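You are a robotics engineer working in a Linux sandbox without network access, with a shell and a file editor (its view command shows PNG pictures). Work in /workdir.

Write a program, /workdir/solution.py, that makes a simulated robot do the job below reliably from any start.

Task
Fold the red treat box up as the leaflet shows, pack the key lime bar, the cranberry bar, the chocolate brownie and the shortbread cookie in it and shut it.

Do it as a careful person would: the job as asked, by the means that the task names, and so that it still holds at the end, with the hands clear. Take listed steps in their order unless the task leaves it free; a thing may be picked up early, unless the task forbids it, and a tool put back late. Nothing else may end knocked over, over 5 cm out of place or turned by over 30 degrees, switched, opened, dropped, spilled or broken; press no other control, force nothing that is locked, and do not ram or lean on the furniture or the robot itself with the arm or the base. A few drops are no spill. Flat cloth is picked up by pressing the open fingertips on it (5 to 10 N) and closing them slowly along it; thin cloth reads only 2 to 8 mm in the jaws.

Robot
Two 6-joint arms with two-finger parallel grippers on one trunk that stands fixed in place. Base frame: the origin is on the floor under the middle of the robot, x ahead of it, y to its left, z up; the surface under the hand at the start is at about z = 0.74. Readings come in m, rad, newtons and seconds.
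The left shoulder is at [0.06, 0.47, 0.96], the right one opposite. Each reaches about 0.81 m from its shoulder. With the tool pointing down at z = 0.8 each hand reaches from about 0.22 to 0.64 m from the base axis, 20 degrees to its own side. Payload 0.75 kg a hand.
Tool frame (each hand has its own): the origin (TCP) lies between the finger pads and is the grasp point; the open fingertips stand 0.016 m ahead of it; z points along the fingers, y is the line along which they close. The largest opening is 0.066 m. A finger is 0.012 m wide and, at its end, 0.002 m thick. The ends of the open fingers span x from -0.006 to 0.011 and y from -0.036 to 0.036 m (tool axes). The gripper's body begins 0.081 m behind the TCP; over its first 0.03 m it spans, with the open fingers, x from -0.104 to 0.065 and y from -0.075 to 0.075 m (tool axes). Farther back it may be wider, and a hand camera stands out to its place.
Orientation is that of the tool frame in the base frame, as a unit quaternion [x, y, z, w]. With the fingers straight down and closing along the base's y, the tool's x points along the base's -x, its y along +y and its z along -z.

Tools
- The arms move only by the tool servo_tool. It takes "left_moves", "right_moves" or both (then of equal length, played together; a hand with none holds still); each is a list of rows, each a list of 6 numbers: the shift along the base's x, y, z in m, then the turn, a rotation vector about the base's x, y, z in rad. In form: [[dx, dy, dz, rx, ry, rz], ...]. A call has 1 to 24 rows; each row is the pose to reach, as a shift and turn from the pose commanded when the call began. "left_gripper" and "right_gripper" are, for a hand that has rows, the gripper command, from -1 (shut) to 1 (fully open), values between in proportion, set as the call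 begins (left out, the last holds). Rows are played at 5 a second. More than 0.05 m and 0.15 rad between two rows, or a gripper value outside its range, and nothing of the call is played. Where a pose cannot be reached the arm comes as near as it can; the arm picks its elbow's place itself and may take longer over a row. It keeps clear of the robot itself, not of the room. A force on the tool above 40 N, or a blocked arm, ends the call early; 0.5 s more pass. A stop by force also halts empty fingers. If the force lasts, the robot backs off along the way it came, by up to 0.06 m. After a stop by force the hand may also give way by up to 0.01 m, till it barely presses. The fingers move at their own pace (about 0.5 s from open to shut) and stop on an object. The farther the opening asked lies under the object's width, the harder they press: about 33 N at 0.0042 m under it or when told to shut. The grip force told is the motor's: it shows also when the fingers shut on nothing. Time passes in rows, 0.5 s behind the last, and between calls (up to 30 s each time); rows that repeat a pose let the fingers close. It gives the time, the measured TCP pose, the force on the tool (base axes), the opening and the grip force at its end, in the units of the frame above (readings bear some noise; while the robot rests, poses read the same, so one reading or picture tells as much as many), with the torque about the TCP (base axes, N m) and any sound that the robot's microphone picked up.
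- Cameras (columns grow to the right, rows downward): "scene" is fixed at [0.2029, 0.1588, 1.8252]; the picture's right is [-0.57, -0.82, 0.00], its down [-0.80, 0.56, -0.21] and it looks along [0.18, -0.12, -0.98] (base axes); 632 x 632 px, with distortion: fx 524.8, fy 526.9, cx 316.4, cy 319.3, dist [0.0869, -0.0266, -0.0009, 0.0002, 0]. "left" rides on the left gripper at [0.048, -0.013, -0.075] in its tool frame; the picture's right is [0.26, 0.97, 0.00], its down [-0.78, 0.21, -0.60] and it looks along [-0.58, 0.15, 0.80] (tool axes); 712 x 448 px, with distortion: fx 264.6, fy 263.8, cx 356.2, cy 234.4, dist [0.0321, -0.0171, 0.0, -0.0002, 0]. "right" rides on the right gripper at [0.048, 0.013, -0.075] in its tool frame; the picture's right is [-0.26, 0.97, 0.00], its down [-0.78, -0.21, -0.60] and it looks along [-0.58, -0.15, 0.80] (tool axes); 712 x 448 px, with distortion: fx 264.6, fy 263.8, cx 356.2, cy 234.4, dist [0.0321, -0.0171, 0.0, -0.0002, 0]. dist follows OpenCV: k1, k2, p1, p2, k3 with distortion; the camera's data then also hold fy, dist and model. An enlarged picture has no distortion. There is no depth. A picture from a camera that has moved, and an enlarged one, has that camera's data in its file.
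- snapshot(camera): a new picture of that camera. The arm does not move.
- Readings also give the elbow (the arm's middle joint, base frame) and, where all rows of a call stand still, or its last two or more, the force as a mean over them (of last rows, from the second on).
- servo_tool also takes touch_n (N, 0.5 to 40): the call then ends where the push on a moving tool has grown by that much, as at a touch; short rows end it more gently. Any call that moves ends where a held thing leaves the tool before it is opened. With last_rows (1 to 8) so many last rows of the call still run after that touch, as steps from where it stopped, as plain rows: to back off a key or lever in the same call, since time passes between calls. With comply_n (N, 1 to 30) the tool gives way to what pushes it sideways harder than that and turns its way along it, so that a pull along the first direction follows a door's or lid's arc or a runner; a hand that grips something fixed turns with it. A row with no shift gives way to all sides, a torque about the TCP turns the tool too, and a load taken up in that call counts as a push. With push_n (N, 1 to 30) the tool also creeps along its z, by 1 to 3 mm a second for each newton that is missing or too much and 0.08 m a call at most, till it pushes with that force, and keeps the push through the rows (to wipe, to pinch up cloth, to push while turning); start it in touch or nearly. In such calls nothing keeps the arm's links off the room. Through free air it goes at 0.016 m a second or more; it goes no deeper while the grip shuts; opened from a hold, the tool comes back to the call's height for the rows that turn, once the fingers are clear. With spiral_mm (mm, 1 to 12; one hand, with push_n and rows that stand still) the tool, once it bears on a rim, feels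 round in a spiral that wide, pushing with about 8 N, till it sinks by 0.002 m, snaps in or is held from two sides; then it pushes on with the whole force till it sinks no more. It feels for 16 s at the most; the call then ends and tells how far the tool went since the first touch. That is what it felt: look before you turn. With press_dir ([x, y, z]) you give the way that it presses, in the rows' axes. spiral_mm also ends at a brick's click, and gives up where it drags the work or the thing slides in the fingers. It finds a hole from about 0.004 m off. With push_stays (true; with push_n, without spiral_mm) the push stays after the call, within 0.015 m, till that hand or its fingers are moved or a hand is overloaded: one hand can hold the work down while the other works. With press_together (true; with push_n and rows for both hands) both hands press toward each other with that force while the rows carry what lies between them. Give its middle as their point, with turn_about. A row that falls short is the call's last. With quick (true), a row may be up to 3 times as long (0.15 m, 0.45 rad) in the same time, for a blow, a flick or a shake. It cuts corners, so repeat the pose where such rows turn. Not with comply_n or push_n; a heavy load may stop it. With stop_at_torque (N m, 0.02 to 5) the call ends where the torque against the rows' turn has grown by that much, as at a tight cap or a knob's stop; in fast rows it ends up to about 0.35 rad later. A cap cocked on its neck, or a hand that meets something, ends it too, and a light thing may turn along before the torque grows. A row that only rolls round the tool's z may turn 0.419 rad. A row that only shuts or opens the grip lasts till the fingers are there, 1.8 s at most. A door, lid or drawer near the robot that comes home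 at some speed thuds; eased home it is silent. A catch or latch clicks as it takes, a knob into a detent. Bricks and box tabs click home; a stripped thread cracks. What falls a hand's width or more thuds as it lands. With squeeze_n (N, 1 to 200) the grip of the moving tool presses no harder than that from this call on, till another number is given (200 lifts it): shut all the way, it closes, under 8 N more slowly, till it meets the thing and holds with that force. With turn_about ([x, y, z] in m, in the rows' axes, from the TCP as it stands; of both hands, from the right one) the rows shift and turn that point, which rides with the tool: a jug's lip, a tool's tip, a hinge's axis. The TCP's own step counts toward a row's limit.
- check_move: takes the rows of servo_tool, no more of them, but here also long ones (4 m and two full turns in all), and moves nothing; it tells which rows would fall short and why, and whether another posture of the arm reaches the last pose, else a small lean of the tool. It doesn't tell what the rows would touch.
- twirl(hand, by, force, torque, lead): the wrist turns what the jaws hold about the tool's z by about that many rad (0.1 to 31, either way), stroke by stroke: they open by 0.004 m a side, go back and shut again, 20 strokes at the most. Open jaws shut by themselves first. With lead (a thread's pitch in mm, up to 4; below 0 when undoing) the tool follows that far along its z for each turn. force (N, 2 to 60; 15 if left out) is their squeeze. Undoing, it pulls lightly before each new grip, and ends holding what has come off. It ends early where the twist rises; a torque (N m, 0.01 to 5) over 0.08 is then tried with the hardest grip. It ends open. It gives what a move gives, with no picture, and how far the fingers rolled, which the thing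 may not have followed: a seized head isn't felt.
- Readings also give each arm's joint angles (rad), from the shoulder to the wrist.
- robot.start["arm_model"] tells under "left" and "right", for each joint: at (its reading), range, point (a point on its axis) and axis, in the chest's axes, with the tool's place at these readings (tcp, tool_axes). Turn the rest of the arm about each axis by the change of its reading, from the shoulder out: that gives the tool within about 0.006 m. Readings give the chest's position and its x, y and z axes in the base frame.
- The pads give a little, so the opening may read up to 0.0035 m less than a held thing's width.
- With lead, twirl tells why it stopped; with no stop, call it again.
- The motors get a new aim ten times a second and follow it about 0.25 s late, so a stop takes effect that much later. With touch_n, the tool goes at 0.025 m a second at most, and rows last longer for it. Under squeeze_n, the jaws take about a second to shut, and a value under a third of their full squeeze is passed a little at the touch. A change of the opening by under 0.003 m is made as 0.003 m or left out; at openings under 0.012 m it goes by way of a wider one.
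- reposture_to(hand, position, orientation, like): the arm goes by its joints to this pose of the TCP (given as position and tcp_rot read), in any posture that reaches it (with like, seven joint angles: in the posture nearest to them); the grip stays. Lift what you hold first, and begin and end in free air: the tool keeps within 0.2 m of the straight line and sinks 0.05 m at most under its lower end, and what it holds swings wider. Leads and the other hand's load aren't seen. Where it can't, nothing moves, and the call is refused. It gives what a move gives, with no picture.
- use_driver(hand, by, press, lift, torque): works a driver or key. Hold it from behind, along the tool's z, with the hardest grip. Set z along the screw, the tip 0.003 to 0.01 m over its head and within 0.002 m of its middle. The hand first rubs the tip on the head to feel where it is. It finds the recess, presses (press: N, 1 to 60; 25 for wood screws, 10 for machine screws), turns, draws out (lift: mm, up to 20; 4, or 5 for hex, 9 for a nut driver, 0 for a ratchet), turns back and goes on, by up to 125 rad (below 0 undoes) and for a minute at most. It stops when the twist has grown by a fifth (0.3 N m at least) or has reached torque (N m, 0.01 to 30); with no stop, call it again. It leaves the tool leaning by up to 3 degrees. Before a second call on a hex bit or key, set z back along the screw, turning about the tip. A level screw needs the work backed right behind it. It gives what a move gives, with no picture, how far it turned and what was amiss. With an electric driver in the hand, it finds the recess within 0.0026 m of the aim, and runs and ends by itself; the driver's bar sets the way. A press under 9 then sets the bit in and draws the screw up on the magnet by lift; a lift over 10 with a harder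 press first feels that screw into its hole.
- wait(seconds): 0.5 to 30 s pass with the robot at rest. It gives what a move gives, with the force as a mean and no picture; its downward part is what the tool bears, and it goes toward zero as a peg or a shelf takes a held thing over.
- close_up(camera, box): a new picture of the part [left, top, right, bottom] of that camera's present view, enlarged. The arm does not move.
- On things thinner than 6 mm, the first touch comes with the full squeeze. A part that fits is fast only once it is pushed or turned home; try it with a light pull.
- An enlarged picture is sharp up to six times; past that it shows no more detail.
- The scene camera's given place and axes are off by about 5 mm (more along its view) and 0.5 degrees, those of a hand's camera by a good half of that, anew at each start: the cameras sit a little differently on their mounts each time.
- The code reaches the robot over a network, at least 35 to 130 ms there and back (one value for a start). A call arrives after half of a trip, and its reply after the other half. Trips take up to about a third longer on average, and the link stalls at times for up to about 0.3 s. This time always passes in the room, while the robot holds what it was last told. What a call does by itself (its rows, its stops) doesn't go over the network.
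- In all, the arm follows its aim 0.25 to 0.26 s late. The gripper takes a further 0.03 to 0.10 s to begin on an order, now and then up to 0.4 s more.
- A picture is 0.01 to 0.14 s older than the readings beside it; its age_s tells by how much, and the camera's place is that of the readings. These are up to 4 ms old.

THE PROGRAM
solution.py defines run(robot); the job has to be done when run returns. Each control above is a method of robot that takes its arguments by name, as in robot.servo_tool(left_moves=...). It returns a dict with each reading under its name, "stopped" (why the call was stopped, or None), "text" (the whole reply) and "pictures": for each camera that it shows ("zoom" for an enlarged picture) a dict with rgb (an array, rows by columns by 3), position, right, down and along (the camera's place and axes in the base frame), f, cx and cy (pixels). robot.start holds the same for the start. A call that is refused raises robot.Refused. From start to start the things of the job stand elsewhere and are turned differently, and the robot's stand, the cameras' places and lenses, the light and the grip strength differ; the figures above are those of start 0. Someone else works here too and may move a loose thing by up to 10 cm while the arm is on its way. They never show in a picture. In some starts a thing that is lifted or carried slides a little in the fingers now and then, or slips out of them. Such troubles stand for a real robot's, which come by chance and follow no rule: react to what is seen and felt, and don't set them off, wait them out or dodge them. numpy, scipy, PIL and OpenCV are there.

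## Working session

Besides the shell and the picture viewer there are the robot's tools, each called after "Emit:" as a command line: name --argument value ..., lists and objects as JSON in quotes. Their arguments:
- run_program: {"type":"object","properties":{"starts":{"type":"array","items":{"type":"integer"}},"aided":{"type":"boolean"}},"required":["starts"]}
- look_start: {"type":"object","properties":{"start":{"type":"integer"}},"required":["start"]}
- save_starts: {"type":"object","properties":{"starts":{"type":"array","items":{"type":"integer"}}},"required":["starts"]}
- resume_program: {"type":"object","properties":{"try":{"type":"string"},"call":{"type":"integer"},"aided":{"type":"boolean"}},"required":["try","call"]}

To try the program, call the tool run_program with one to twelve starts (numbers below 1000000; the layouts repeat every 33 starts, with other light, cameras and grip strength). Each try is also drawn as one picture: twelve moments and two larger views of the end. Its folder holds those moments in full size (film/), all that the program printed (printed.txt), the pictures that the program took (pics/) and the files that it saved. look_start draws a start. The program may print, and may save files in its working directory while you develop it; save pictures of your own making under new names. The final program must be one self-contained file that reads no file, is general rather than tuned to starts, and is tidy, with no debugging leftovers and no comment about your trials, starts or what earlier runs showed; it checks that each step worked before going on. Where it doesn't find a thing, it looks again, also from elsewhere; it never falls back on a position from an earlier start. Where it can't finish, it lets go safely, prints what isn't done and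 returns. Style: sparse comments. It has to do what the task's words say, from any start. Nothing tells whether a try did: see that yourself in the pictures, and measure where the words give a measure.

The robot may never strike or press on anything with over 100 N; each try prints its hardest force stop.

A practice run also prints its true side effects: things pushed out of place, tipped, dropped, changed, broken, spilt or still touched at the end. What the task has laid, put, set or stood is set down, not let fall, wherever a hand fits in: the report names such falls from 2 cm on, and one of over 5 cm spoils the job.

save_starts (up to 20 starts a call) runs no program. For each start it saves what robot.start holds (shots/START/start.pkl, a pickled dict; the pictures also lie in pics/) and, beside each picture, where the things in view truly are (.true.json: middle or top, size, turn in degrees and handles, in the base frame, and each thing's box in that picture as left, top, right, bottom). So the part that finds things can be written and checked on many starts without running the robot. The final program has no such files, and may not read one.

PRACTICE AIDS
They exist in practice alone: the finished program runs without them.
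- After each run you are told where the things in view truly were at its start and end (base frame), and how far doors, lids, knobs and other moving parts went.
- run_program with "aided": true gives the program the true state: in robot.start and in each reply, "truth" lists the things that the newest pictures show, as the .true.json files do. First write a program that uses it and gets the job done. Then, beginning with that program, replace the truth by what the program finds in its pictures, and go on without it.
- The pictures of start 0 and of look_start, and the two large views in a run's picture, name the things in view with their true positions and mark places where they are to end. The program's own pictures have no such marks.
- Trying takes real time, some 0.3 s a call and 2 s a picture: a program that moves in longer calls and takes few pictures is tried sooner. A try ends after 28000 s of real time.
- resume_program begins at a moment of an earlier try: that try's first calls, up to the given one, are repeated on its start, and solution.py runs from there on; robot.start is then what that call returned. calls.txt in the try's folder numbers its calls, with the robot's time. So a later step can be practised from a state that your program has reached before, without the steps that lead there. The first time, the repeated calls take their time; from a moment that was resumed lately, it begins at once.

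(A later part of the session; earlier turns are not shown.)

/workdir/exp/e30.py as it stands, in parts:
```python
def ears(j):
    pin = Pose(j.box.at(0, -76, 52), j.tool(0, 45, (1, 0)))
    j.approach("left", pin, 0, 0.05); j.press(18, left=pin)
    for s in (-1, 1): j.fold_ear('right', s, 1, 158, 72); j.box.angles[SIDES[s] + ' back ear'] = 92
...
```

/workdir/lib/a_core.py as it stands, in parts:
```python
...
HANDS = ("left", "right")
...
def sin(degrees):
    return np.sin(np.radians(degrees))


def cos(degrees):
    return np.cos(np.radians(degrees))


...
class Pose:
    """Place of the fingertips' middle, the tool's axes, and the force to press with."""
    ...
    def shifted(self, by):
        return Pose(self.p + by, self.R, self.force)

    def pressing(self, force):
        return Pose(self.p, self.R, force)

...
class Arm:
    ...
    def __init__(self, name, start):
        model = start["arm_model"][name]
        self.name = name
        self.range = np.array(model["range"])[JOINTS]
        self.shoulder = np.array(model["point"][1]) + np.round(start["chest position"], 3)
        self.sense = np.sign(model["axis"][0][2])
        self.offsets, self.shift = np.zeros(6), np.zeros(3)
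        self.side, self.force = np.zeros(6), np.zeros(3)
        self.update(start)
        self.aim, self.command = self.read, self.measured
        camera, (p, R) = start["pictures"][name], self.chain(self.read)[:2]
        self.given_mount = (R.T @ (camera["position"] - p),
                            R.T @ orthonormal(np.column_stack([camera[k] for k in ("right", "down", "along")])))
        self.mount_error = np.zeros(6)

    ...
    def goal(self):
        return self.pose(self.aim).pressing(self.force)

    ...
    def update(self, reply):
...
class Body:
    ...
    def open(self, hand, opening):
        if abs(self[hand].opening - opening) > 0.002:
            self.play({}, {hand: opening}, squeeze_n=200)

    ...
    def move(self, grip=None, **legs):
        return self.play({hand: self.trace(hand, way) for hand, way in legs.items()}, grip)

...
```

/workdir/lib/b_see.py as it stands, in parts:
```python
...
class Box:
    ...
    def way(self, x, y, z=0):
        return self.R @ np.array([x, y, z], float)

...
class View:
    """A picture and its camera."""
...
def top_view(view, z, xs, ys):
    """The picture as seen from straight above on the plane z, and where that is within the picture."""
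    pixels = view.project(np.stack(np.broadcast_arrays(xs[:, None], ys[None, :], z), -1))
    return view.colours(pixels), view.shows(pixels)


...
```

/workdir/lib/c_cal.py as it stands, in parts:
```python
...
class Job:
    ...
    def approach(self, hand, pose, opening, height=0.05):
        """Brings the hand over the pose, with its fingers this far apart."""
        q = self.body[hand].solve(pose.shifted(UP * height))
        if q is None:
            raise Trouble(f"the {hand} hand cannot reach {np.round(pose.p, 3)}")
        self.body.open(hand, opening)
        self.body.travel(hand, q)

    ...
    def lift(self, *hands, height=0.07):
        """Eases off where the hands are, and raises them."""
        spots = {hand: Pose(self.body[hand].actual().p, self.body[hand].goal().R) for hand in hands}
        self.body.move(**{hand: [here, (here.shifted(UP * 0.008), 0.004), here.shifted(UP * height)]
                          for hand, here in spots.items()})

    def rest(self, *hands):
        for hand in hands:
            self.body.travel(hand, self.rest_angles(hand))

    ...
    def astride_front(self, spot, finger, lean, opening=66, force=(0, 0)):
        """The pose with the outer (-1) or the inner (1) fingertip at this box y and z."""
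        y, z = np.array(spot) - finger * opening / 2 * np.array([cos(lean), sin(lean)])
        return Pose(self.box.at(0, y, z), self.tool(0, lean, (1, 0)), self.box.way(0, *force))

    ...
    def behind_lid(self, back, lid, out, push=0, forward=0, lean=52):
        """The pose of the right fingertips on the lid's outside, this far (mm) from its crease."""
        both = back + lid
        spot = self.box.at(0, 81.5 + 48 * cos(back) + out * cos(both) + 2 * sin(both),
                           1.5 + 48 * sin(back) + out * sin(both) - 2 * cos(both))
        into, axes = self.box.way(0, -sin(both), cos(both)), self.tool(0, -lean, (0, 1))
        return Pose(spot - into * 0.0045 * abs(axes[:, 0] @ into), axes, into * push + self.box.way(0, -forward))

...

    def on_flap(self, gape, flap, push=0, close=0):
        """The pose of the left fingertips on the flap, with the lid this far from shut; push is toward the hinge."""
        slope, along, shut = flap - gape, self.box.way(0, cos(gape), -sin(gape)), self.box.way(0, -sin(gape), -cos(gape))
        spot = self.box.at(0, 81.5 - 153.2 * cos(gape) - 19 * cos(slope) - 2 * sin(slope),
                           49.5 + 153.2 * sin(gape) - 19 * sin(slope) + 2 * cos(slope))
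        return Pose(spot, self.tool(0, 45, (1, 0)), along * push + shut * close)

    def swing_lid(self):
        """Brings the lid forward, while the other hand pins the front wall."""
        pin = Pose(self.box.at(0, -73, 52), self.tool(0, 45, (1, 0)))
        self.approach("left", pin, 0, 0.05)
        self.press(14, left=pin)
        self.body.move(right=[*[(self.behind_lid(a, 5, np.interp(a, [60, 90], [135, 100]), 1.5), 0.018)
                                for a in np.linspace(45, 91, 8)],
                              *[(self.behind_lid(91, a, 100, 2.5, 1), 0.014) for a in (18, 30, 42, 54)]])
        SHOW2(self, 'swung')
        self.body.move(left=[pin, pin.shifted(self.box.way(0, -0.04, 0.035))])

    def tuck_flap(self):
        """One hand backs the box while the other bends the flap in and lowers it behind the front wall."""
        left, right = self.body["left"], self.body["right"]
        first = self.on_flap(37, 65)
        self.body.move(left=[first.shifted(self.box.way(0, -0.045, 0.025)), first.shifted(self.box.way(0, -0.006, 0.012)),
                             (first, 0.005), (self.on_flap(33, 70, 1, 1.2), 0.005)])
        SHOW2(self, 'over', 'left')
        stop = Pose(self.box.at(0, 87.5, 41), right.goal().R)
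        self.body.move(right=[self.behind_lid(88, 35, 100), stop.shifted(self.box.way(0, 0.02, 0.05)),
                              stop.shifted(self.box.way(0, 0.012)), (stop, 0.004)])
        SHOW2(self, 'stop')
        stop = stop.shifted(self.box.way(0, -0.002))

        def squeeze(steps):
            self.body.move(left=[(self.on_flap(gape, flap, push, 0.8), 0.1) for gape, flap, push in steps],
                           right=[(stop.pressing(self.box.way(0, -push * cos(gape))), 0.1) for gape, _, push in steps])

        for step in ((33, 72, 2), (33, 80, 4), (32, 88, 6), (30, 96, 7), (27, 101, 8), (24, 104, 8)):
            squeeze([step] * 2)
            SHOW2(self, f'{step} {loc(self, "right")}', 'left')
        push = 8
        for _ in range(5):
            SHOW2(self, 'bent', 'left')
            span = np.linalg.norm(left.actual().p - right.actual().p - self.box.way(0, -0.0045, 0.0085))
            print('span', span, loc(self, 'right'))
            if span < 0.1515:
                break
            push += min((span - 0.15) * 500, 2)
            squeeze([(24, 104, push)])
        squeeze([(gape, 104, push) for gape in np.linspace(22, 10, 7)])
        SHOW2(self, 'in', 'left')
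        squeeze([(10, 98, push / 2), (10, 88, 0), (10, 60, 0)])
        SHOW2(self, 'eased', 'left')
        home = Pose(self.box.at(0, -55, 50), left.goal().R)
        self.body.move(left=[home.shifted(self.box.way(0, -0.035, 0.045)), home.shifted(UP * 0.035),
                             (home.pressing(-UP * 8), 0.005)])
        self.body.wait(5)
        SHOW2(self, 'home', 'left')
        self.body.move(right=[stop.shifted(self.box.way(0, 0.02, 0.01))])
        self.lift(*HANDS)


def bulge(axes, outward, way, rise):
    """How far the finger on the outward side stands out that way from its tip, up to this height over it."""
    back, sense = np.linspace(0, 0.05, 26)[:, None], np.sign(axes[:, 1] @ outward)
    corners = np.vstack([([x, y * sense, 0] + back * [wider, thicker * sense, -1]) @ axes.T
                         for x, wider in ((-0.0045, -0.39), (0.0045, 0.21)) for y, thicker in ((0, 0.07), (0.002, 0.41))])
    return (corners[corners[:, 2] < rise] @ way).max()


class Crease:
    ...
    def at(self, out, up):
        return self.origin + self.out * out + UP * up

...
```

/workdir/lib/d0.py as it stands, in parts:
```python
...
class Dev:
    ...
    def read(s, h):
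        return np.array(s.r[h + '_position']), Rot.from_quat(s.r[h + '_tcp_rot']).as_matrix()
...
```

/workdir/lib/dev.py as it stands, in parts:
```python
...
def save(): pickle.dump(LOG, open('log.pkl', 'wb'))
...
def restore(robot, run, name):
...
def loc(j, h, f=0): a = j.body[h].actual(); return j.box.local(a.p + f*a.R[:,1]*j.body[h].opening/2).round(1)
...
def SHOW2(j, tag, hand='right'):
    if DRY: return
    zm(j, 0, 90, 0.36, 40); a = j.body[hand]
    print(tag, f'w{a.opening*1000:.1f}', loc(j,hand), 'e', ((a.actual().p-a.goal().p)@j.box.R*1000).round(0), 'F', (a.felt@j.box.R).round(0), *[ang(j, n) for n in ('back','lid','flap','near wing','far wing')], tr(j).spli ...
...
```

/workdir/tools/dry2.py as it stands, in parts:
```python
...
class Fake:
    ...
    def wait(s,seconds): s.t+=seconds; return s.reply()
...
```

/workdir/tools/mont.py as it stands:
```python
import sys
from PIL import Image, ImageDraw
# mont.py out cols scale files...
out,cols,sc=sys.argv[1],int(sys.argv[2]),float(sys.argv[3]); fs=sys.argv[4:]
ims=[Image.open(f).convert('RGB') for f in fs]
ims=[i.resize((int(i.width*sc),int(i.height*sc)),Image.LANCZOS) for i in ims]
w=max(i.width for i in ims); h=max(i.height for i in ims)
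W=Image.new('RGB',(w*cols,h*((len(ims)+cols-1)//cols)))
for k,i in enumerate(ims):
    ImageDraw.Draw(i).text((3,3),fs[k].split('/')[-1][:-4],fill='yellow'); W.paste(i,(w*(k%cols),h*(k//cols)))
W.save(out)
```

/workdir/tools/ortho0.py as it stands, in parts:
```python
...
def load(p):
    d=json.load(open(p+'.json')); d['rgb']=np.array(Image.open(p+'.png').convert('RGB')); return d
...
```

Emit:
resume_program --try "runs/046_start18" --call 285 --aided true

```text
start 18: the program ran to its end; ended at 709 s after 59 calls; force stops 0; side effects: none; picture: runs/047_start18/film.png
truly, at the start (base frame, m): red treat box middle [0.424, 0.149, 0.741], turned -175.0 degrees; key lime bar middle [0.431, 0.468, 0.749], turned -144.0 degrees; red treat box inside top [0.424, 0.148, 0.743], turned -175.0 degrees; cranberry bar middle [0.326, 0.401, 0.749], turned -169.0 degrees; chocolate brownie middle [0.588, 0.349, 0.749], turned 123.0 degrees; shortbread cookie middle [0.48, -0.237, 0.749], turned 94.0 degrees; red treat box right back ear middle [0.323, 0.035, 0.741], turned to 0.0 degrees (shut 90.0, open 0.0); red treat box right lid wing middle [0.342, -0.068, 0.741], turned to 0.0 degrees (shut 90.0, open 0.0); red treat box inner wall middle [0.41, 0.309, 0.741], turned to 0.0 degrees (shut 90.0, open 0.0); red treat box wall top middle [0.412, 0.282, 0.741], turned to -0.0 degrees (shut 90.0, open 0.0); red treat box right side middle [0.314, 0.14, 0.741], turned to 0.0 degrees (shut 90.0, open 0.0); red treat box front wall middle [0.415, 0.255, 0.741], turned to -0.0 degrees (shut 90.0, open 0.0); red treat box back wall middle [0.433, 0.044, 0.741], turned to -0.0 degrees (shut 90.0, open 0.0); red treat box lid middle [0.442, -0.056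, 0.741], turned to 0.0 degrees (shut 90.0, open 0.0); red treat box left front ear middle [0.525, 0.266, 0.741], turned to -0.0 degrees (shut 90.0, open 0.0); red treat box right front ear middle [0.304, 0.247, 0.741], turned to -0.0 degrees (shut 90.0, open 0.0)
truly, at the end (base frame, m): red treat box middle [0.423, 0.171, 0.741], turned 178.0 degrees; key lime bar middle [0.431, 0.468, 0.749], turned -144.0 degrees; red treat box inside top [0.423, 0.169, 0.743], turned 178.0 degrees; cranberry bar middle [0.326, 0.401, 0.749], turned -169.0 degrees; chocolate brownie middle [0.588, 0.349, 0.749], turned 123.0 degrees; shortbread cookie middle [0.48, -0.237, 0.749], turned 94.0 degrees; red treat box wall top middle [0.426, 0.25, 0.79], turned to 89.9 degrees (shut 90.0, open 0.0); red treat box front wall middle [0.426, 0.253, 0.766], turned to 89.4 degrees (shut 90.0, open 0.0); red treat box inner wall middle [0.425, 0.246, 0.766], turned to 89.2 degrees (shut 90.0, open 0.0); red treat box right side middle [0.337, 0.174, 0.766], turned to 89.8 degrees (shut 90.0, open 0.0); red treat box right lid wing middle [0.337, 0.063, 0.859], turned to 87.7 degrees (shut 90.0, open 0.0); red treat box lid flap middle [0.419, 0.044, 0.938], turned to 68.2 degrees (shut 90.0, open 0.0); red treat box left side middle [0.51, 0.168, 0.766], turned to 89.9 degrees (shut 90.0, open 0.0); red treat box right back ear middle [0.361, 0.097, 0.766], turned to 94.4 degrees (shut 90.0, open 0.0); red treat box lid middle [0.419, 0.043, 0.853], turned to 30.4 degrees (shut 90.0, open 0.0); flashlight battery middle [0.546, 0.68, 0.889], turned -90.0 degrees
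truly, parts that move: red treat box right back ear turns from 90 (shut) to 0 (open) degrees: 0 at the start, 0 to 159.8 on the way, 94.4 at the end; red treat box right lid wing turns from 90 (shut) to 0 (open) degrees: 0 at the start, 0 to 93.3 on the way, 87.7 at the end; red treat box inner wall turns from 90 (shut) to 0 (open) degrees: 0 at the start, 0 to 97.7 on the way, 89.2 at the end; red treat box wall top turns from 90 (shut) to 0 (open) degrees: -0 at the start, -0 to 89.9 on the way, 89.9 at the end; red treat box right side turns from 90 (shut) to 0 (open) degrees: 0 at the start, 0 to 89.9 on the way, 89.8 at the end; red treat box front wall turns from 90 (shut) to 0 (open) degrees: -0 at the start, -0 to 90.5 on the way, 89.4 at the end; red treat box back wall turns from 90 (shut) to 0 (open) degrees: -0 at the start, -0.5 to 90.7 on the way, 48.4 at the end; red treat box lid turns from 90 (shut) to 0 (open) degrees: 0 at the start, -1.2 to 58.8 on the way, 30.4 at the end
gripped w2.4 [ 81.8 217.7  18.2] e [ 6.  1. -4.] F [-0.  0.  6.] -0.2 0.1 67.6 85.7 nan  [-0. -1.  1.] 1.1 tilt 0
lifted w3.0 [ 77.2 133.9 127.7] e [ 1. -0.  2.] F [ 4. 11.  1.] 49.0 9.1 64.6 90.2 nan  [-1. -2.  3.] 1.1 tilt 2
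let go w29.7 [ 74.9 185.3 178.7] e [-1.  0. -0.] F [-1.  0. -3.] nan -1.2 64.6 86.5 nan  [-1. -2.  1.] 1.1 tilt 0
raised w0.0 [  0.1  68.5 147.9] e [ 0. -1. -1.] F [5. 7. 2.] 88.4 8.9 66.0 86.4 92.3  [-1. -3.  1.] 1.1 tilt 0
back w0.0 [  1.2 224.7 112.2] e [ 1. -1. -2.] F [-1. -1.  2.] nan 0.3 66.0 86.4 92.3  [-1. -3.  0.] 1.1 tilt 0
[ck back: call 308]
swung w0.0 [  1.8  -0.8 105.3] e [ 2. -1. -4.] F [ 9. 13.  4.] 90.7 53.7 66.0 87.7 92.3  [ 1. -3.  1.] 1.5 tilt 0
[ck swung: call 313]
over w0.0 [  0.6 -63.9 121.8] e [ 1. -1. -1.] F [-1.  1.  5.] 90.7 57.5 68.8 87.7 92.3  [ 3. -3.  0.] 1.5 tilt 0
stop w0.0 [ 0.8 86.9 39.2] e [ 1. -1. -2.] F [7. 8. 4.] 90.7 57.8 69.0 87.7 92.3  [ 3. -3.  0.] 1.5 tilt 0
(33, 72, 2) [ 3.  82.2 40.7] w0.0 [  0.3 -64.1 119.8] e [ 0. -1. -3.] F [ 0. -0.  4.] 90.6 57.7 69.1 87.7 92.3  [ 3. -2.  0.] 1.5 tilt 0
(33, 80, 4) [ 2.8 82.  41.1] w0.0 [  1.5 -62.3 117.5] e [ 2. -1. -3.] F [ 0. -3.  4.] 90.6 57.6 78.3 87.7 92.3  [ 4. -2.  0.] 1.5 tilt 0
(32, 88, 6) [ 2.4 81.5 41.4] w0.0 [  2.6 -60.6 111.8] e [ 3.  0. -4.] F [ 3. -3.  6.] 90.7 58.8 95.4 87.7 92.3  [ 5. -2.  0.] 1.5 tilt 0
(30, 96, 7) [ 6.8 76.6 43. ] w0.0 [  7.4 -53.3 106. ] e [ 7.  7. -4.] F [-1. -1.  4.] 51.9 30.4 nan 87.7 92.3  [  7. -39.   0.] 0.5 tilt 0
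(27, 101, 8) [ 8.5 75.1 43.8] w0.0 [  7.8 -53.   98.7] e [ 8.  9. -3.] F [1. 0. 2.] 51.5 30.4 nan 87.7 92.3  [  7. -41.   0.] 0.5 tilt 0
(24, 104, 8) [ 8.6 74.9 44. ] w0.0 [  7.6 -54.3  91.7] e [ 8.  9. -2.] F [-2.  2.  4.] 51.3 30.4 nan 87.7 92.3  [  7. -41.   0.] 0.5 tilt 0
bent w0.0 [  7.6 -54.3  91.7] e [ 8.  9. -2.] F [-2.  2.  4.] 51.3 30.4 nan 87.7 92.3  [  7. -41.   0.] 0.5 tilt 0
span 0.13076251991664148 [ 8.6 74.9 44. ]
in w0.0 [  7.6 -59.2  57.5] e [ 8. 11.  0.] F [-0.  1.  4.] 51.0 30.4 nan 87.7 nan  [  7. -42.   0.] 0.5 tilt 0
eased w0.0 [  3.1 -84.3  60.5] e [ 3. -1. -2.] F [-7.  3. -7.] 48.4 30.4 nan 87.7 92.3  [  7. -42.   0.] 0.5 tilt 0
home w0.0 [  5.3 -57.2  40.9] e [ 5. -2. -9.] F [ 1. -1.  4.] 48.4 30.4 nan nan 92.3  [  7. -42.   0.] 0.5 tilt 0
free w0.0 [ 76.  514.2 240.3] e [0. 0. 0.] F [-7. -3.  2.] nan 30.4 68.2 87.7 92.3  [  7. -42.   0.] 0.5 tilt 0
later w0.0 [ 77.4 516.3 240.2] e [2. 2. 0.] F [-3. -1. -0.] nan 30.4 68.2 87.7 nan  [  7. -42.   0.] 0.5 tilt 0
```

```bash
cd /workdir
python - <<'E'
s=open('lib/c_cal.py').read()
a=s.index("    def on_flap("); b=s.index("    def swing_lid")
s=s[:a]+'''    def on_flap(self, gape, flap, push=0, close=0, lean=None):
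        """The left hand's pose astride the lid's front corner, one fingertip on the flap and one on the lid, with
        the lid this far from shut; push is toward the hinge."""
        along, shut = np.array([cos(gape), -sin(gape)]), np.array([-sin(gape), -cos(gape)])
        spot = [81, 49.5] - along * (153.2 + 19 * cos(flap) + 2 * sin(flap)) + shut * (19 * sin(flap) - 2 * cos(flap))
        return self.astride_front(spot, -1, lean or 55 - gape, 25, along * push + shut * close)

'''+s[b:]
s=s.replace('j.approach("left", pin, 0, 0.05)','XX')
a=s.index("    def tuck_flap("); b=s.index("def bulge")
s=s[:a]+'''    def tuck_flap(self):
        """One hand backs the box while the other bends the flap in and lowers it behind the front wall."""
        left, right = self.body["left"], self.body["right"]
        first = self.on_flap(37, 65, lean=45)
        self.body.move({"left": 0.025}, left=[
            first.shifted(self.box.way(0, -0.045, 0.025)), first.shifted(self.box.way(0, -0.006, 0.012)),
            (first, 0.005), (self.on_flap(33, 70, 1, 1.2, 45), 0.005)])
        SHOW2(self, 'over', 'left')
        stop = Pose(self.box.at(0, 87.5, 41), right.goal().R)
        self.body.move(right=[self.behind_lid(88, 35, 100), stop.shifted(self.box.way(0, 0.02, 0.05)),
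                              stop.shifted(self.box.way(0, 0.012)), (stop, 0.004)])
        self.body.move(left=[(self.on_flap(32, 70, 1, 1.2), 0.005)])
        SHOW2(self, 'V', 'left')
        stop = stop.shifted(self.box.way(0, -0.003))

        def squeeze(steps):
            self.body.move(left=[(self.on_flap(gape, flap, push, 0.8), 0.1) for gape, flap, push in steps],
                           right=[(stop.pressing(self.box.way(0, -push * cos(gape))), 0.1) for gape, _, push in steps])

        for step in ((31, 80, 4), (28, 92, 6), (24, 102, 8), (20, 106, 8), (16, 106, 8), (13, 106, 8), (10, 106, 8)):
            squeeze([step] * 2)
            SHOW2(self, f'{step} {loc(self, "right")}', 'left')
        squeeze([(10, 100, 4), (10, 96, 0), (10, 90, 0)])
        SHOW2(self, 'eased', 'left')
        self.body.move(left=[(self.astride_front((-57, 74), 1, lean, 25, (0, -1.5)), 0.008) for lean in (40, -8)])
        SHOW2(self, 'turned', 'left')
        self.body.move(left=[(self.astride_front((-45, 51), 1, -5, 25, (0, -8)), 0.005)])
        self.body.wait(5)
        SHOW2(self, 'home', 'left')
        self.body.move(right=[stop.shifted(self.box.way(0, 0.02, 0.01))])
        self.lift(*HANDS)


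'''+s[b:]
open('lib/c_cal.py','w').write(s)
E
cat > exp/e32.py <<'E'
def run(robot):
    j = restore(robot, '047_start18', 'swung'); b = j.body
    try:
        j.tuck_flap(); j.rest(*HANDS); SHOW2(j, 'free'); b.wait(20); SHOW2(j, 'later')
    finally: save()
E
./mk exp/e32.py; python tools/dry2.py "0.426,0.128,178" "G['SHOW2']=lambda *a:0; j.box.angles.update(FOLDED|{'near wing':88,'far wing':90,'flap':67,'back':45})" "j.lift_lid();j.raise_back();j.swing_lid()" "j.box.angles.update(back=90,lid=65);j.tuck_flap()"
```

```text
G['SHOW2']=lambda *a:0; j.box.angles.update(FOLDED 0s 
j.lift_lid();j.raise_back();j.swing_lid() 50s table=59 box=0[lift_lid:880] leaflet=116 lim=16 reach=45 platform=56 hands=87 q4=26 -dq=-7
j.box.angles.update(back=90,lid=65);j.tuck_flap() 27s table=48 box=24 leaflet=124 q4=34 lim=20 reach=56 platform=143 -dq=-12 hands=52
```

Emit:
resume_program --try "runs/047_start18" --call 313 --aided true

```text
start 18: the program ran to its end; ended at 711 s after 33 calls; force stops 0; side effects: none; picture: runs/048_start18/film.png
truly, at the start (base frame, m): red treat box middle [0.424, 0.149, 0.741], turned -175.0 degrees; key lime bar middle [0.431, 0.468, 0.749], turned -144.0 degrees; red treat box inside top [0.424, 0.148, 0.743], turned -175.0 degrees; cranberry bar middle [0.326, 0.401, 0.749], turned -169.0 degrees; chocolate brownie middle [0.588, 0.349, 0.749], turned 123.0 degrees; shortbread cookie middle [0.48, -0.237, 0.749], turned 94.0 degrees; red treat box right back ear middle [0.323, 0.035, 0.741], turned to 0.0 degrees (shut 90.0, open 0.0); red treat box right lid wing middle [0.342, -0.068, 0.741], turned to 0.0 degrees (shut 90.0, open 0.0); red treat box inner wall middle [0.41, 0.309, 0.741], turned to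 0.0 degrees (shut 90.0, open 0.0); red treat box wall top middle [0.412, 0.282, 0.741], turned to -0.0 degrees (shut 90.0, open 0.0); red treat box right side middle [0.314, 0.14, 0.741], turned to 0.0 degrees (shut 90.0, open 0.0); red treat box front wall middle [0.415, 0.255, 0.741], turned to -0.0 degrees (shut 90.0, open 0.0); red treat box back wall middle [0.433, 0.044, 0.741], turned to -0.0 degrees (shut 90.0, open 0.0); red treat box lid middle [0.442, -0.056, 0.741], turned to 0.0 degrees (shut 90.0, open 0.0); red treat box left front ear middle [0.525, 0.266, 0.741], turned to -0.0 degrees (shut 90.0, open 0.0); red treat box right front ear middle [0.304, 0.247, 0.741], turned to -0.0 degrees (shut 90.0, open 0.0)
truly, at the end (base frame, m): red treat box middle [0.425, 0.133, 0.741], turned 179.0 degrees; key lime bar middle [0.431, 0.468, 0.749], turned -144.0 degrees; red treat box inside top [0.425, 0.131, 0.743], turned 179.0 degrees; cranberry bar middle [0.326, 0.401, 0.749], turned -169.0 degrees; chocolate brownie middle [0.588, 0.349, 0.749], turned 123.0 degrees; shortbread cookie middle [0.48, -0.237, 0.749], turned 94.0 degrees; red treat box wall top middle [0.427, 0.212, 0.79], turned to 89.9 degrees (shut 90.0, open 0.0); red treat box front wall middle [0.427, 0.215, 0.766], turned to 89.4 degrees (shut 90.0, open 0.0); red treat box inner wall middle [0.427, 0.208, 0.766], turned to 89.2 degrees (shut 90.0, open 0.0); red treat box lid flap middle [0.427, 0.203, 0.763], turned to 84.7 degrees (shut 90.0, open 0.0); red treat box right side middle [0.338, 0.135, 0.766], turned to 89.8 degrees (shut 90.0, open 0.0); red treat box right lid wing middle [0.342, 0.13, 0.768], turned to 87.8 degrees (shut 90.0, open 0.0); red treat box lid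 middle [0.425, 0.126, 0.786], turned to 94.9 degrees (shut 90.0, open 0.0); red treat box left lid wing middle [0.506, 0.126, 0.768], turned to 91.8 degrees (shut 90.0, open 0.0); red treat box left side middle [0.511, 0.131, 0.766], turned to 89.9 degrees (shut 90.0, open 0.0); red treat box right back ear middle [0.364, 0.056, 0.766], turned to 89.4 degrees (shut 90.0, open 0.0)
truly, parts that move: red treat box right back ear turns from 90 (shut) to 0 (open) degrees: 0 at the start, 0 to 94.7 on the way, 89.4 at the end; red treat box right lid wing turns from 90 (shut) to 0 (open) degrees: 0 at the start, 0 to 93.2 on the way, 87.8 at the end; red treat box inner wall turns from 90 (shut) to 0 (open) degrees: 0 at the start, 0 to 95.2 on the way, 89.2 at the end; red treat box wall top turns from 90 (shut) to 0 (open) degrees: -0 at the start, -0 to 89.9 on the way, 89.9 at the end; red treat box right side turns from 90 (shut) to 0 (open) degrees: 0 at the start, 0 to 89.9 on the way, 89.8 at the end; red treat box front wall turns from 90 (shut) to 0 (open) degrees: -0 at the start, -0 to 90.5 on the way, 89.4 at the end; red treat box back wall turns from 90 (shut) to 0 (open) degrees: -0 at the start, -0.2 to 90.7 on the way, 87.5 at the end; red treat box lid turns from 90 (shut) to 0 (open) degrees: 0 at the start, -1.2 to 95 on the way, 94.9 at the end
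over w24.8 [ -0.  -55.8 130.8] e [-0. -1. -1.] F [-2.  0.  4.] 90.7 57.7 68.6 87.7 92.3  [ 2. -5.  0.] 1.5 tilt 0
V w25.1 [ -0.  -54.  123.9] e [-0. -0. -2.] F [ 8. -5.  1.] 89.7 57.6 70.1 87.7 92.3  [ 1. -2.  0.] 1.5 tilt 0
(31, 80, 4) [ 1.  82.6 39.4] w25.1 [  0.1 -52.8 119.4] e [ 0.  0. -1.] F [-0. -1.  6.] 90.7 57.8 77.3 87.7 92.3  [ 1. -1.  0.] 0.5 tilt 0
(28, 92, 6) [ 1.1 82.3 39.6] w25.1 [  1.4 -51.5 109.1] e [ 1.  2. -2.] F [-1. -1.  5.] 90.7 61.2 94.8 87.7 92.3  [ 2. -1.  0.] 1.5 tilt 0
(24, 102, 8) [ 0.9 82.  40.2] w25.4 [  1.8 -51.4  98.5] e [ 2.  3. -2.] F [-2. -1.  6.] 90.7 65.0 107.5 87.7 92.3  [ 2. -1.  0.] 1.5 tilt 0
(20, 106, 8) [ 1.3 81.8 40.4] w25.4 [  1.7 -53.1  88.9] e [ 2.  3. -1.] F [-2. -3.  5.] 90.7 69.1 113.0 87.7 92.3  [ 3. -2.  0.] 1.5 tilt 0
(16, 106, 8) [ 1.3 81.5 40.6] w25.4 [  1.9 -55.8  79.5] e [ 2.  3. -1.] F [-2. -2.  4.] 90.7 73.0 113.4 87.7 92.3  [ 3. -2.  0.] 1.5 tilt 0
(13, 106, 8) [ 1.  81.4 40.6] w25.4 [  3.1 -57.3  72.5] e [ 3.  3. -1.] F [-2. -2.  5.] 90.7 76.1 113.8 87.8 92.3  [ 4. -2.  0.] 1.5 tilt 0
(10, 106, 8) [ 1.  81.3 40.7] w25.4 [  2.4 -58.1  65.5] e [ 2.  3. -0.] F [-2. -3.  4.] 90.7 79.1 115.3 87.8 92.3  [ 4. -2.  0.] 1.5 tilt 0
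eased w25.1 [  3.4 -67.2  65.3] e [ 3. -1. -1.] F [-8.  2. -5.] 88.5 81.3 94.0 87.8 92.3  [ 5. -4.  0.] 1.5 tilt 0
turned w25.1 [  0.8 -68.8  74.1] e [ 1.  1. -2.] F [ 8. -6.  2.] 86.6 83.8 91.5 nan 92.3  [ 3. -6.  0.] 1.5 tilt 0
home w24.6 [  4.4 -61.2  44.8] e [ 4. -4. -7.] F [-1. -0.  8.] 87.5 95.0 84.7 nan 91.8  [ 4. -4.  0.] 1.5 tilt 0
free w0.0 [ 76.2 514.5 240.5] e [0. 1. 1.] F [-7. -4.  1.] nan 94.9 84.7 87.8 91.8  [ 4. -4.  0.] 1.5 tilt 0
later w0.0 [ 78.1 516.6 240.4] e [2. 3. 0.] F [-2. -2. -1.] nan 94.9 84.7 87.8 91.8  [ 4. -4.  0.] 1.5 tilt 0
```

```bash
cd /workdir
python tools/mont.py view/m.png 3 0.55 $(ls runs/048_start18/pics/*.png | sed -n '2p;6p;9p;11p;12p;14p')
```

```text
(no output)
```

View /workdir/view/m.png

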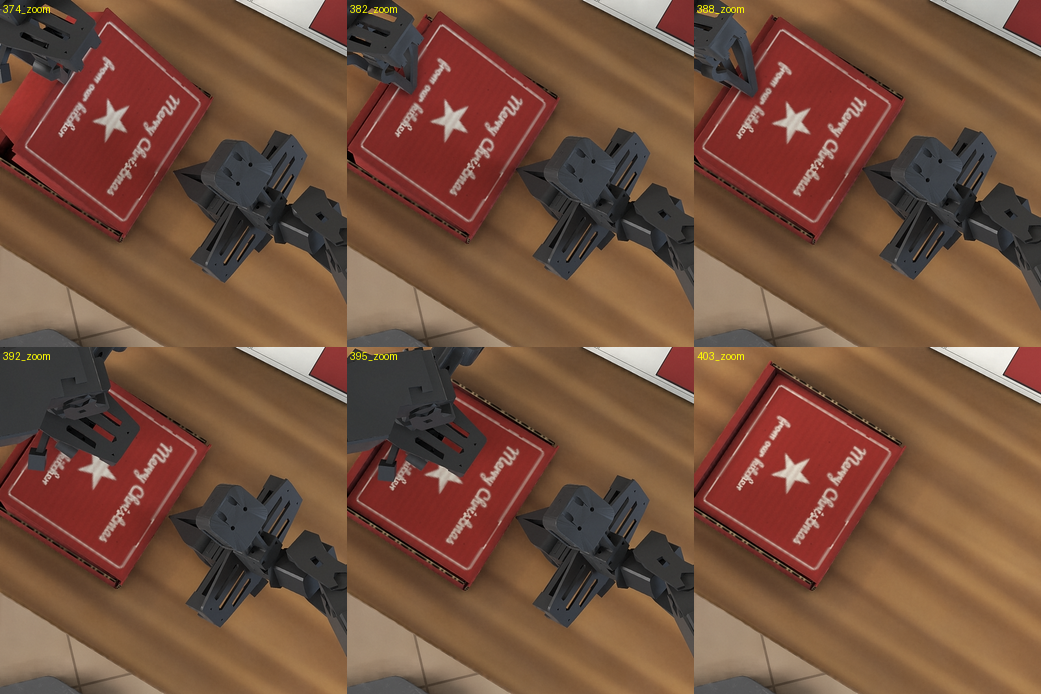

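```bash
cd /workdir; cat > /tmp/t.py <<'E'
import json,glob,numpy as np
for s in range(20):
    T={}
    for f in glob.glob(f'shots/{s}/pics/*.true.json'):
        d=json.load(open(f)); d=d['things'] if isinstance(d,dict) and 'things' in d else d
        for t in d: T.setdefault(t['name'],t)
    b=T['red treat box']; o=f"{s:2d} box {b['centre'][0]:.2f} {b['centre'][1]:.2f} {b['yaw']%360:.0f} "
    for n in ('key lime bar','cranberry bar','chocolate brownie','shortbread cookie'):
        if n in T:
            c=T[n]['centre']; sh=(0.06,0.47 if c[1]>0 else -0.47); r=np.hypot(c[0]-sh[0],c[1]-sh[1])
            o+=f"| {n[:3]} {c[0]:.2f} {c[1]:.2f} {T[n]['yaw']%180:3.0f} r{r:.2f}"
        else: o+=f'| {n[:3]} ?'
    print(o,[n for n in T if 'red treat' not in n and n[:3] not in('key','cra','cho','sho')])
print(T['key lime bar'])
E
python /tmp/t.py; python tools/mont.py view/m.png 4 0.55 $(for s in 0 1 2 3 4 5 6 7 8 9 10 11; do ls shots/$s/pics/*scene.png; done)
```

```text
 0 box 0.44 0.10 146 | key 0.42 0.36 121 r0.37| cra 0.52 0.39 125 r0.47| cho 0.65 0.37  21 r0.59| sho 0.35 -0.41  43 r0.30 ['flashlight battery']
 1 box 0.48 0.10 173 | key 0.76 0.31  64 r0.71| cra 0.41 0.39 131 r0.36| cho 0.58 0.40  94 r0.53| sho 0.55 -0.32 112 r0.51 []
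 2 box 0.41 0.13 198 | key 0.58 0.33 107 r0.54| cra 0.45 0.40  68 r0.40| cho 0.68 0.38 140 r0.62| sho 0.56 -0.22  67 r0.55 ['flashlight battery']
 3 box 0.51 0.16 173 | key 0.35 0.38  71 r0.30| cra 0.61 0.51  15 r0.56| cho 0.40 0.47  89 r0.34| sho 0.40 -0.29 171 r0.38 []
 4 box 0.43 0.09 189 | key 0.50 0.33  45 r0.46| cra 0.41 0.37 170 r0.36| cho 0.60 0.36  66 r0.55| sho 0.34 -0.37  62 r0.29 []
 5 box 0.44 0.07 177 | key 0.38 0.33  72 r0.35| cra 0.67 0.22 104 r0.66| cho 0.64 0.38 166 r0.59| sho 0.52 -0.32 147 r0.48 []
 6 box 0.41 0.12 166 | key 0.36 0.38 152 r0.31| cra 0.62 0.35 158 r0.57| cho 0.53 0.34  25 r0.48| sho 0.57 -0.24 106 r0.56 []
 7 box 0.44 0.15 151 | key 0.52 0.42 129 r0.46| cra 0.35 0.37  61 r0.31| cho 0.54 0.51  63 r0.48| sho 0.44 -0.26  26 r0.43 []
 8 box 0.47 0.06 161 | key 0.39 0.41 138 r0.33| cra 0.45 0.31 117 r0.42| cho 0.34 0.28 154 r0.33| sho 0.38 -0.36  59 r0.34 []
 9 box 0.40 0.14 165 | key 0.61 0.35 134 r0.57| cra 0.52 0.33 164 r0.48| cho 0.40 0.41 117 r0.35| sho 0.47 -0.26  55 r0.46 ['flashlight battery']
10 box 0.40 0.10 186 | key 0.64 0.31  12 r0.61| cra 0.48 0.35 171 r0.44| cho 0.63 0.40 119 r0.57| sho 0.60 -0.37  83 r0.55 []
11 box 0.38 0.09 181 | key 0.71 0.39 155 r0.66| cra 0.49 0.36  27 r0.44| cho 0.61 0.32 166 r0.57| sho 0.48 -0.41 127 r0.43 []
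12 box 0.46 0.07 172 | key 0.41 0.33 156 r0.37| cra 0.51 0.32  75 r0.47| cho 0.60 0.34 108 r0.56| sho 0.58 -0.34 141 r0.54 ['flashlight battery']
13 box 0.43 0.12 176 | key 0.42 0.39 129 r0.36| cra 0.66 0.36  47 r0.61| cho 0.65 0.14 169 r0.67| sho 0.40 -0.27 119 r0.40 []
14 box 0.42 0.04 144 | key 0.35 0.37 100 r0.31| cra 0.49 0.36  48 r0.45| cho 0.58 0.31  80 r0.54| sho 0.49 -0.26  81 r0.48 ['flashlight battery']
15 box 0.40 0.08 181 | key 0.39 0.34  65 r0.36| cra 0.31 0.42  56 r0.25| cho 0.68 0.27  30 r0.65| sho 0.47 -0.33  12 r0.44 []
16 box 0.42 0.05 170 | key 0.35 0.35 153 r0.32| cra 0.52 0.35 107 r0.47| cho 0.46 0.43  91 r0.40| sho 0.60 -0.22  15 r0.59 []
17 box 0.45 0.08 171 | key 0.35 0.37  14 r0.30| cra 0.49 0.41 117 r0.43| cho 0.66 0.32  81 r0.62| sho 0.39 -0.34  69 r0.36 ['flashlight battery']
18 box 0.42 0.15 185 | key 0.43 0.47  36 r0.37| cra 0.33 0.40  11 r0.27| cho 0.59 0.35 123 r0.54| sho 0.48 -0.24  94 r0.48 []
19 box 0.46 0.09 180 | key 0.48 0.43  30 r0.43| cra 0.42 0.36 172 r0.38| cho 0.53 0.35  98 r0.49| sho 0.40 -0.32 133 r0.37 []
{'name': 'key lime bar', 'centre': [0.484, 0.434, 0.749], 'size': [0.066, 0.04, 0.019], 'yaw': 30.0, 'tilt': 0, 'foot_top_z': [0.74, 0.759], 'box': [177, 501, 220, 536]}
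```

View /workdir/view/m.png

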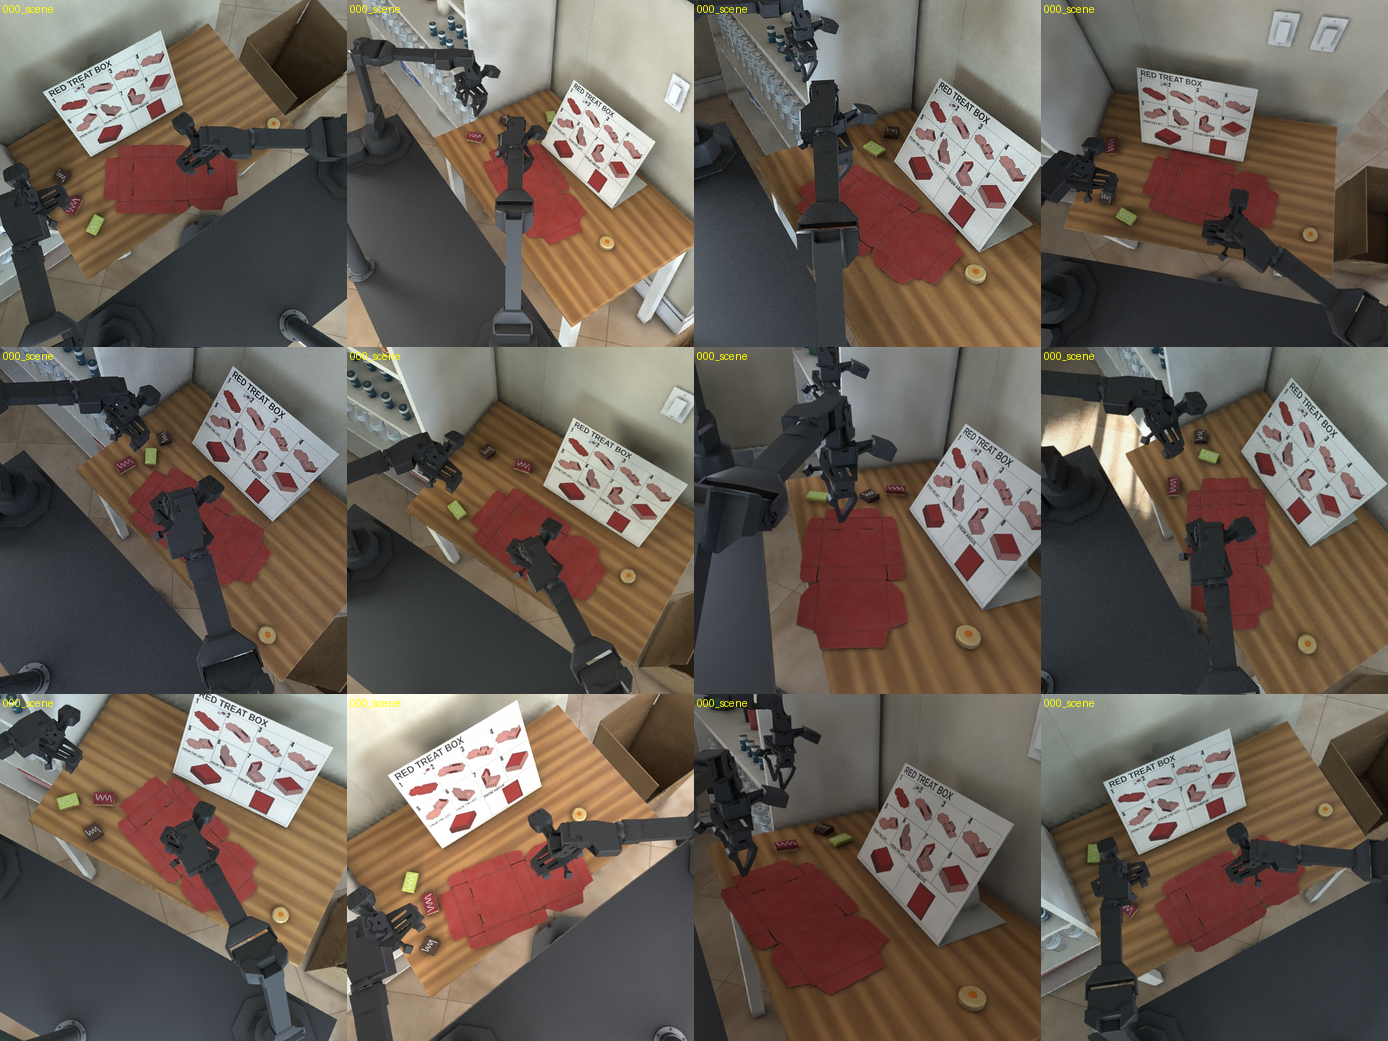

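```bash
cd /workdir; cat > tools/ortho2.py <<'E'
import sys,pickle,numpy as np,cv2
G={}; exec(open('/workdir/lib/a_core.py').read()+open('/workdir/lib/b_see.py').read(),G); globals().update(G)
tiles=[]
for s in map(int,sys.argv[1:]):
    st=pickle.load(open(f'/workdir/shots/{s}/start.pkl','rb')); v=View(st['pictures']['scene'])
    xs=np.arange(1.0,0.15,-0.004); ys=np.arange(0.7,-0.66,-0.004)
    c,seen=top_view(v,0.74,xs,ys); c=(np.clip(c*1.3,0,255)*seen[...,None]).astype(np.uint8)[...,::-1].copy()
    for x in (0.3,0.6,0.9): c[int(round((1-x)/0.004)),::3]=(255,255,0)
    for y in (-0.45,0,0.25,0.45): c[::3,int(round((0.7-y)/0.004))]=(255,255,0)
    cv2.putText(c,f"{s} {np.round(v.p,2)}",(3,12),0,0.4,(0,255,255)); tiles.append(c)
while len(tiles)%4: tiles.append(tiles[0]*0)
cv2.imwrite('/workdir/view/o.png',np.vstack([np.hstack(tiles[i:i+4]) for i in range(0,len(tiles),4)]))
E
python tools/ortho2.py $(seq 0 19)
```

```text
(no output)
```

View /workdir/view/o.png

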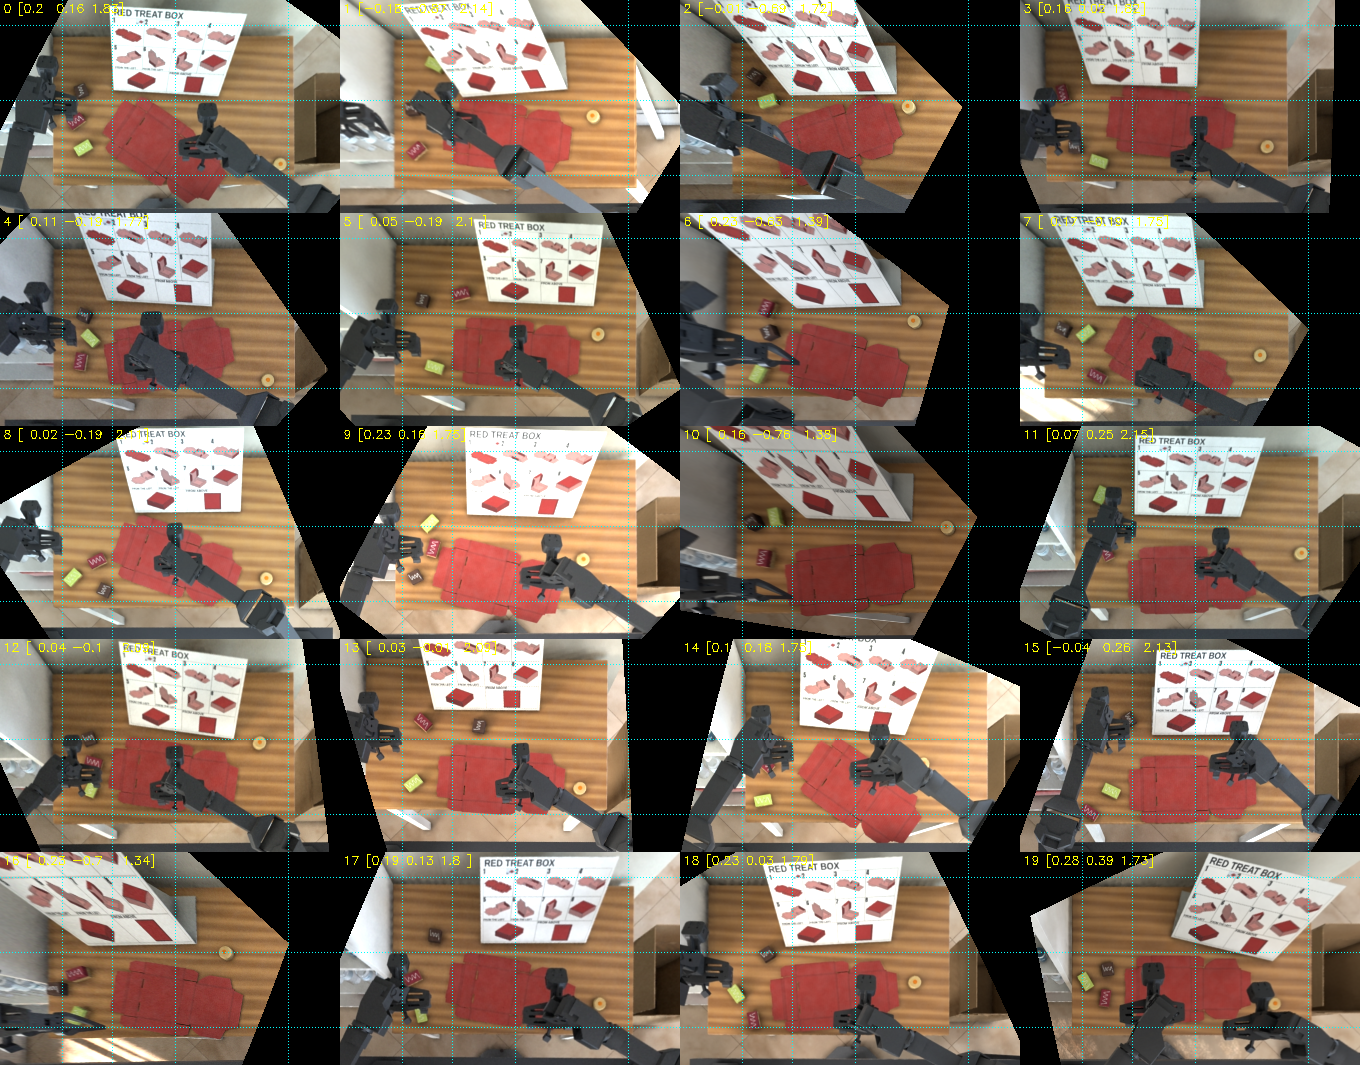

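```bash
cd /workdir; cat > /tmp/t.py <<'E'
import json,glob,numpy as np,cv2
rows={n:[] for n in ('key lime bar','cranberry bar','chocolate brownie','shortbread cookie')}
for s in range(20):
    for n in rows:
        best=None
        for f in glob.glob(f'shots/{s}/pics/*.true.json'):
            d=json.load(open(f)); d=d['things'] if isinstance(d,dict) and 'things' in d else d
            for t in d:
                if t['name']==n:
                    b=t['box']; sz=max(b[2]-b[0],b[3]-b[1])
                    if best is None or sz>best[0]: best=(sz,f,b)
        if best:
            sz,f,b=best; im=cv2.imread(f.replace('.true.json','.png')); c=((b[0]+b[2])/2,(b[1]+b[3])/2); w=int(sz*1.5)
            rows[n].append(cv2.resize(cv2.getRectSubPix(im,(w,w),c),(130,130),interpolation=cv2.INTER_CUBIC))
cv2.imwrite('view/m.png',np.vstack([np.hstack(r[i:i+10]) for r in rows.values() for i in (0,10)]))
E
python /tmp/t.py
```

```text
Traceback (most recent call last):
  File "/tmp/t.py", line 10, in <module>
    b=t['box']; sz=max(b[2]-b[0],b[3]-b[1])
      ~^^^^^^^
KeyError: 'box'
```

View /workdir/view/m.png

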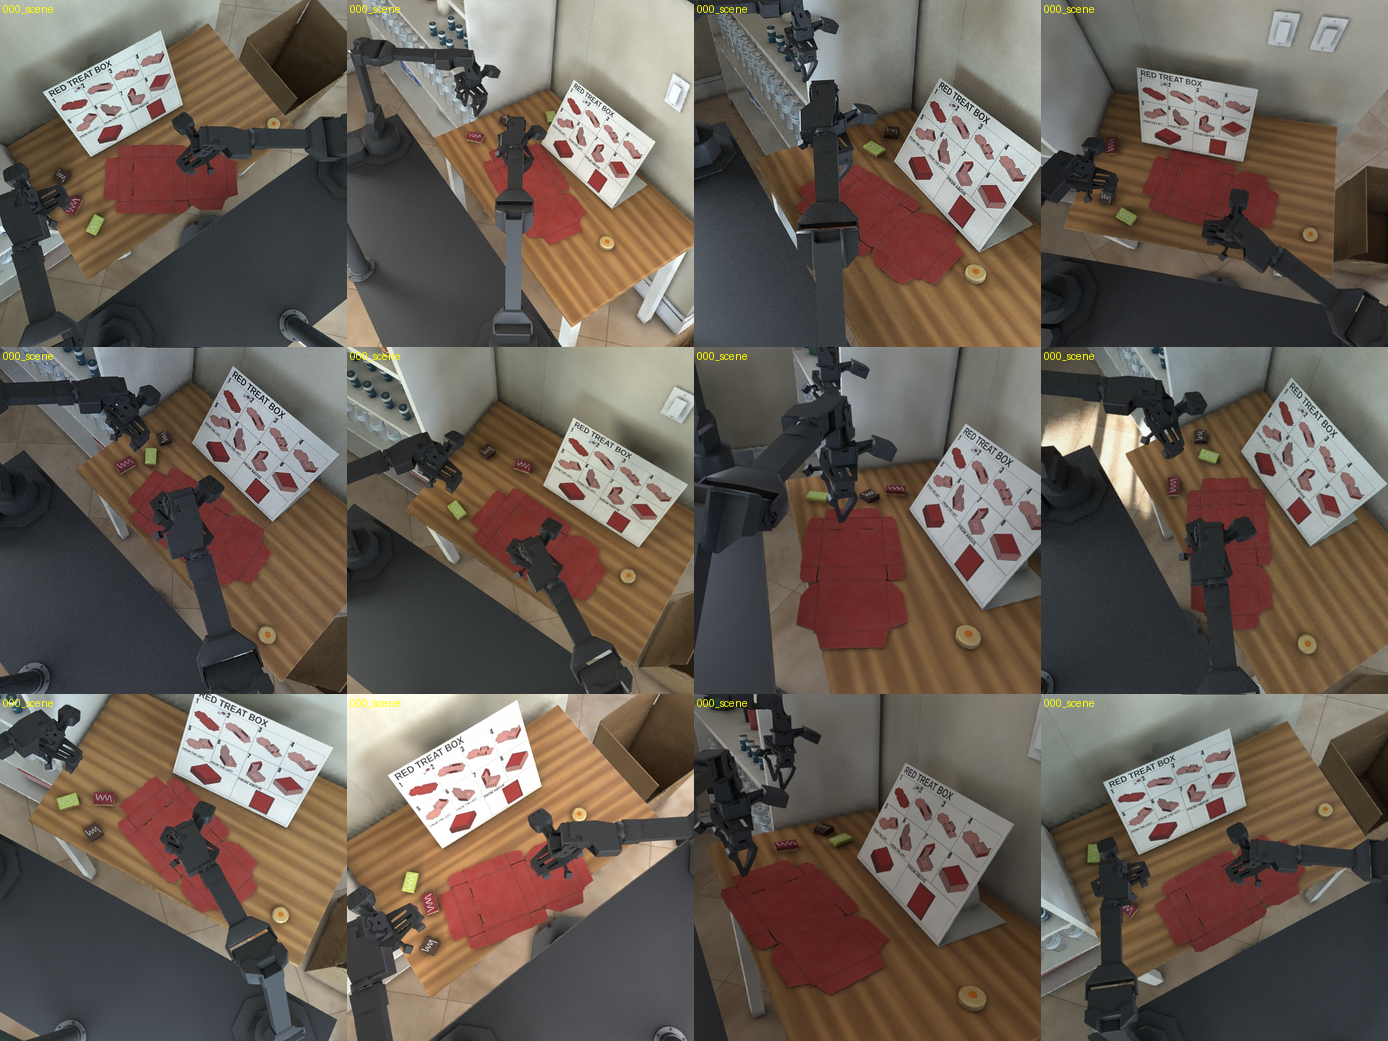

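```bash
cd /workdir; sed -i "s/if t\['name'\]==n:/if t['name']==n and 'box' in t:/; s/np.hstack(r\[i:i+10\]) for r/np.hstack((r+[r[0]*0]*9)[i:i+10]) for r/" /tmp/t.py; python /tmp/t.py && echo ok
```

```text
ok
```

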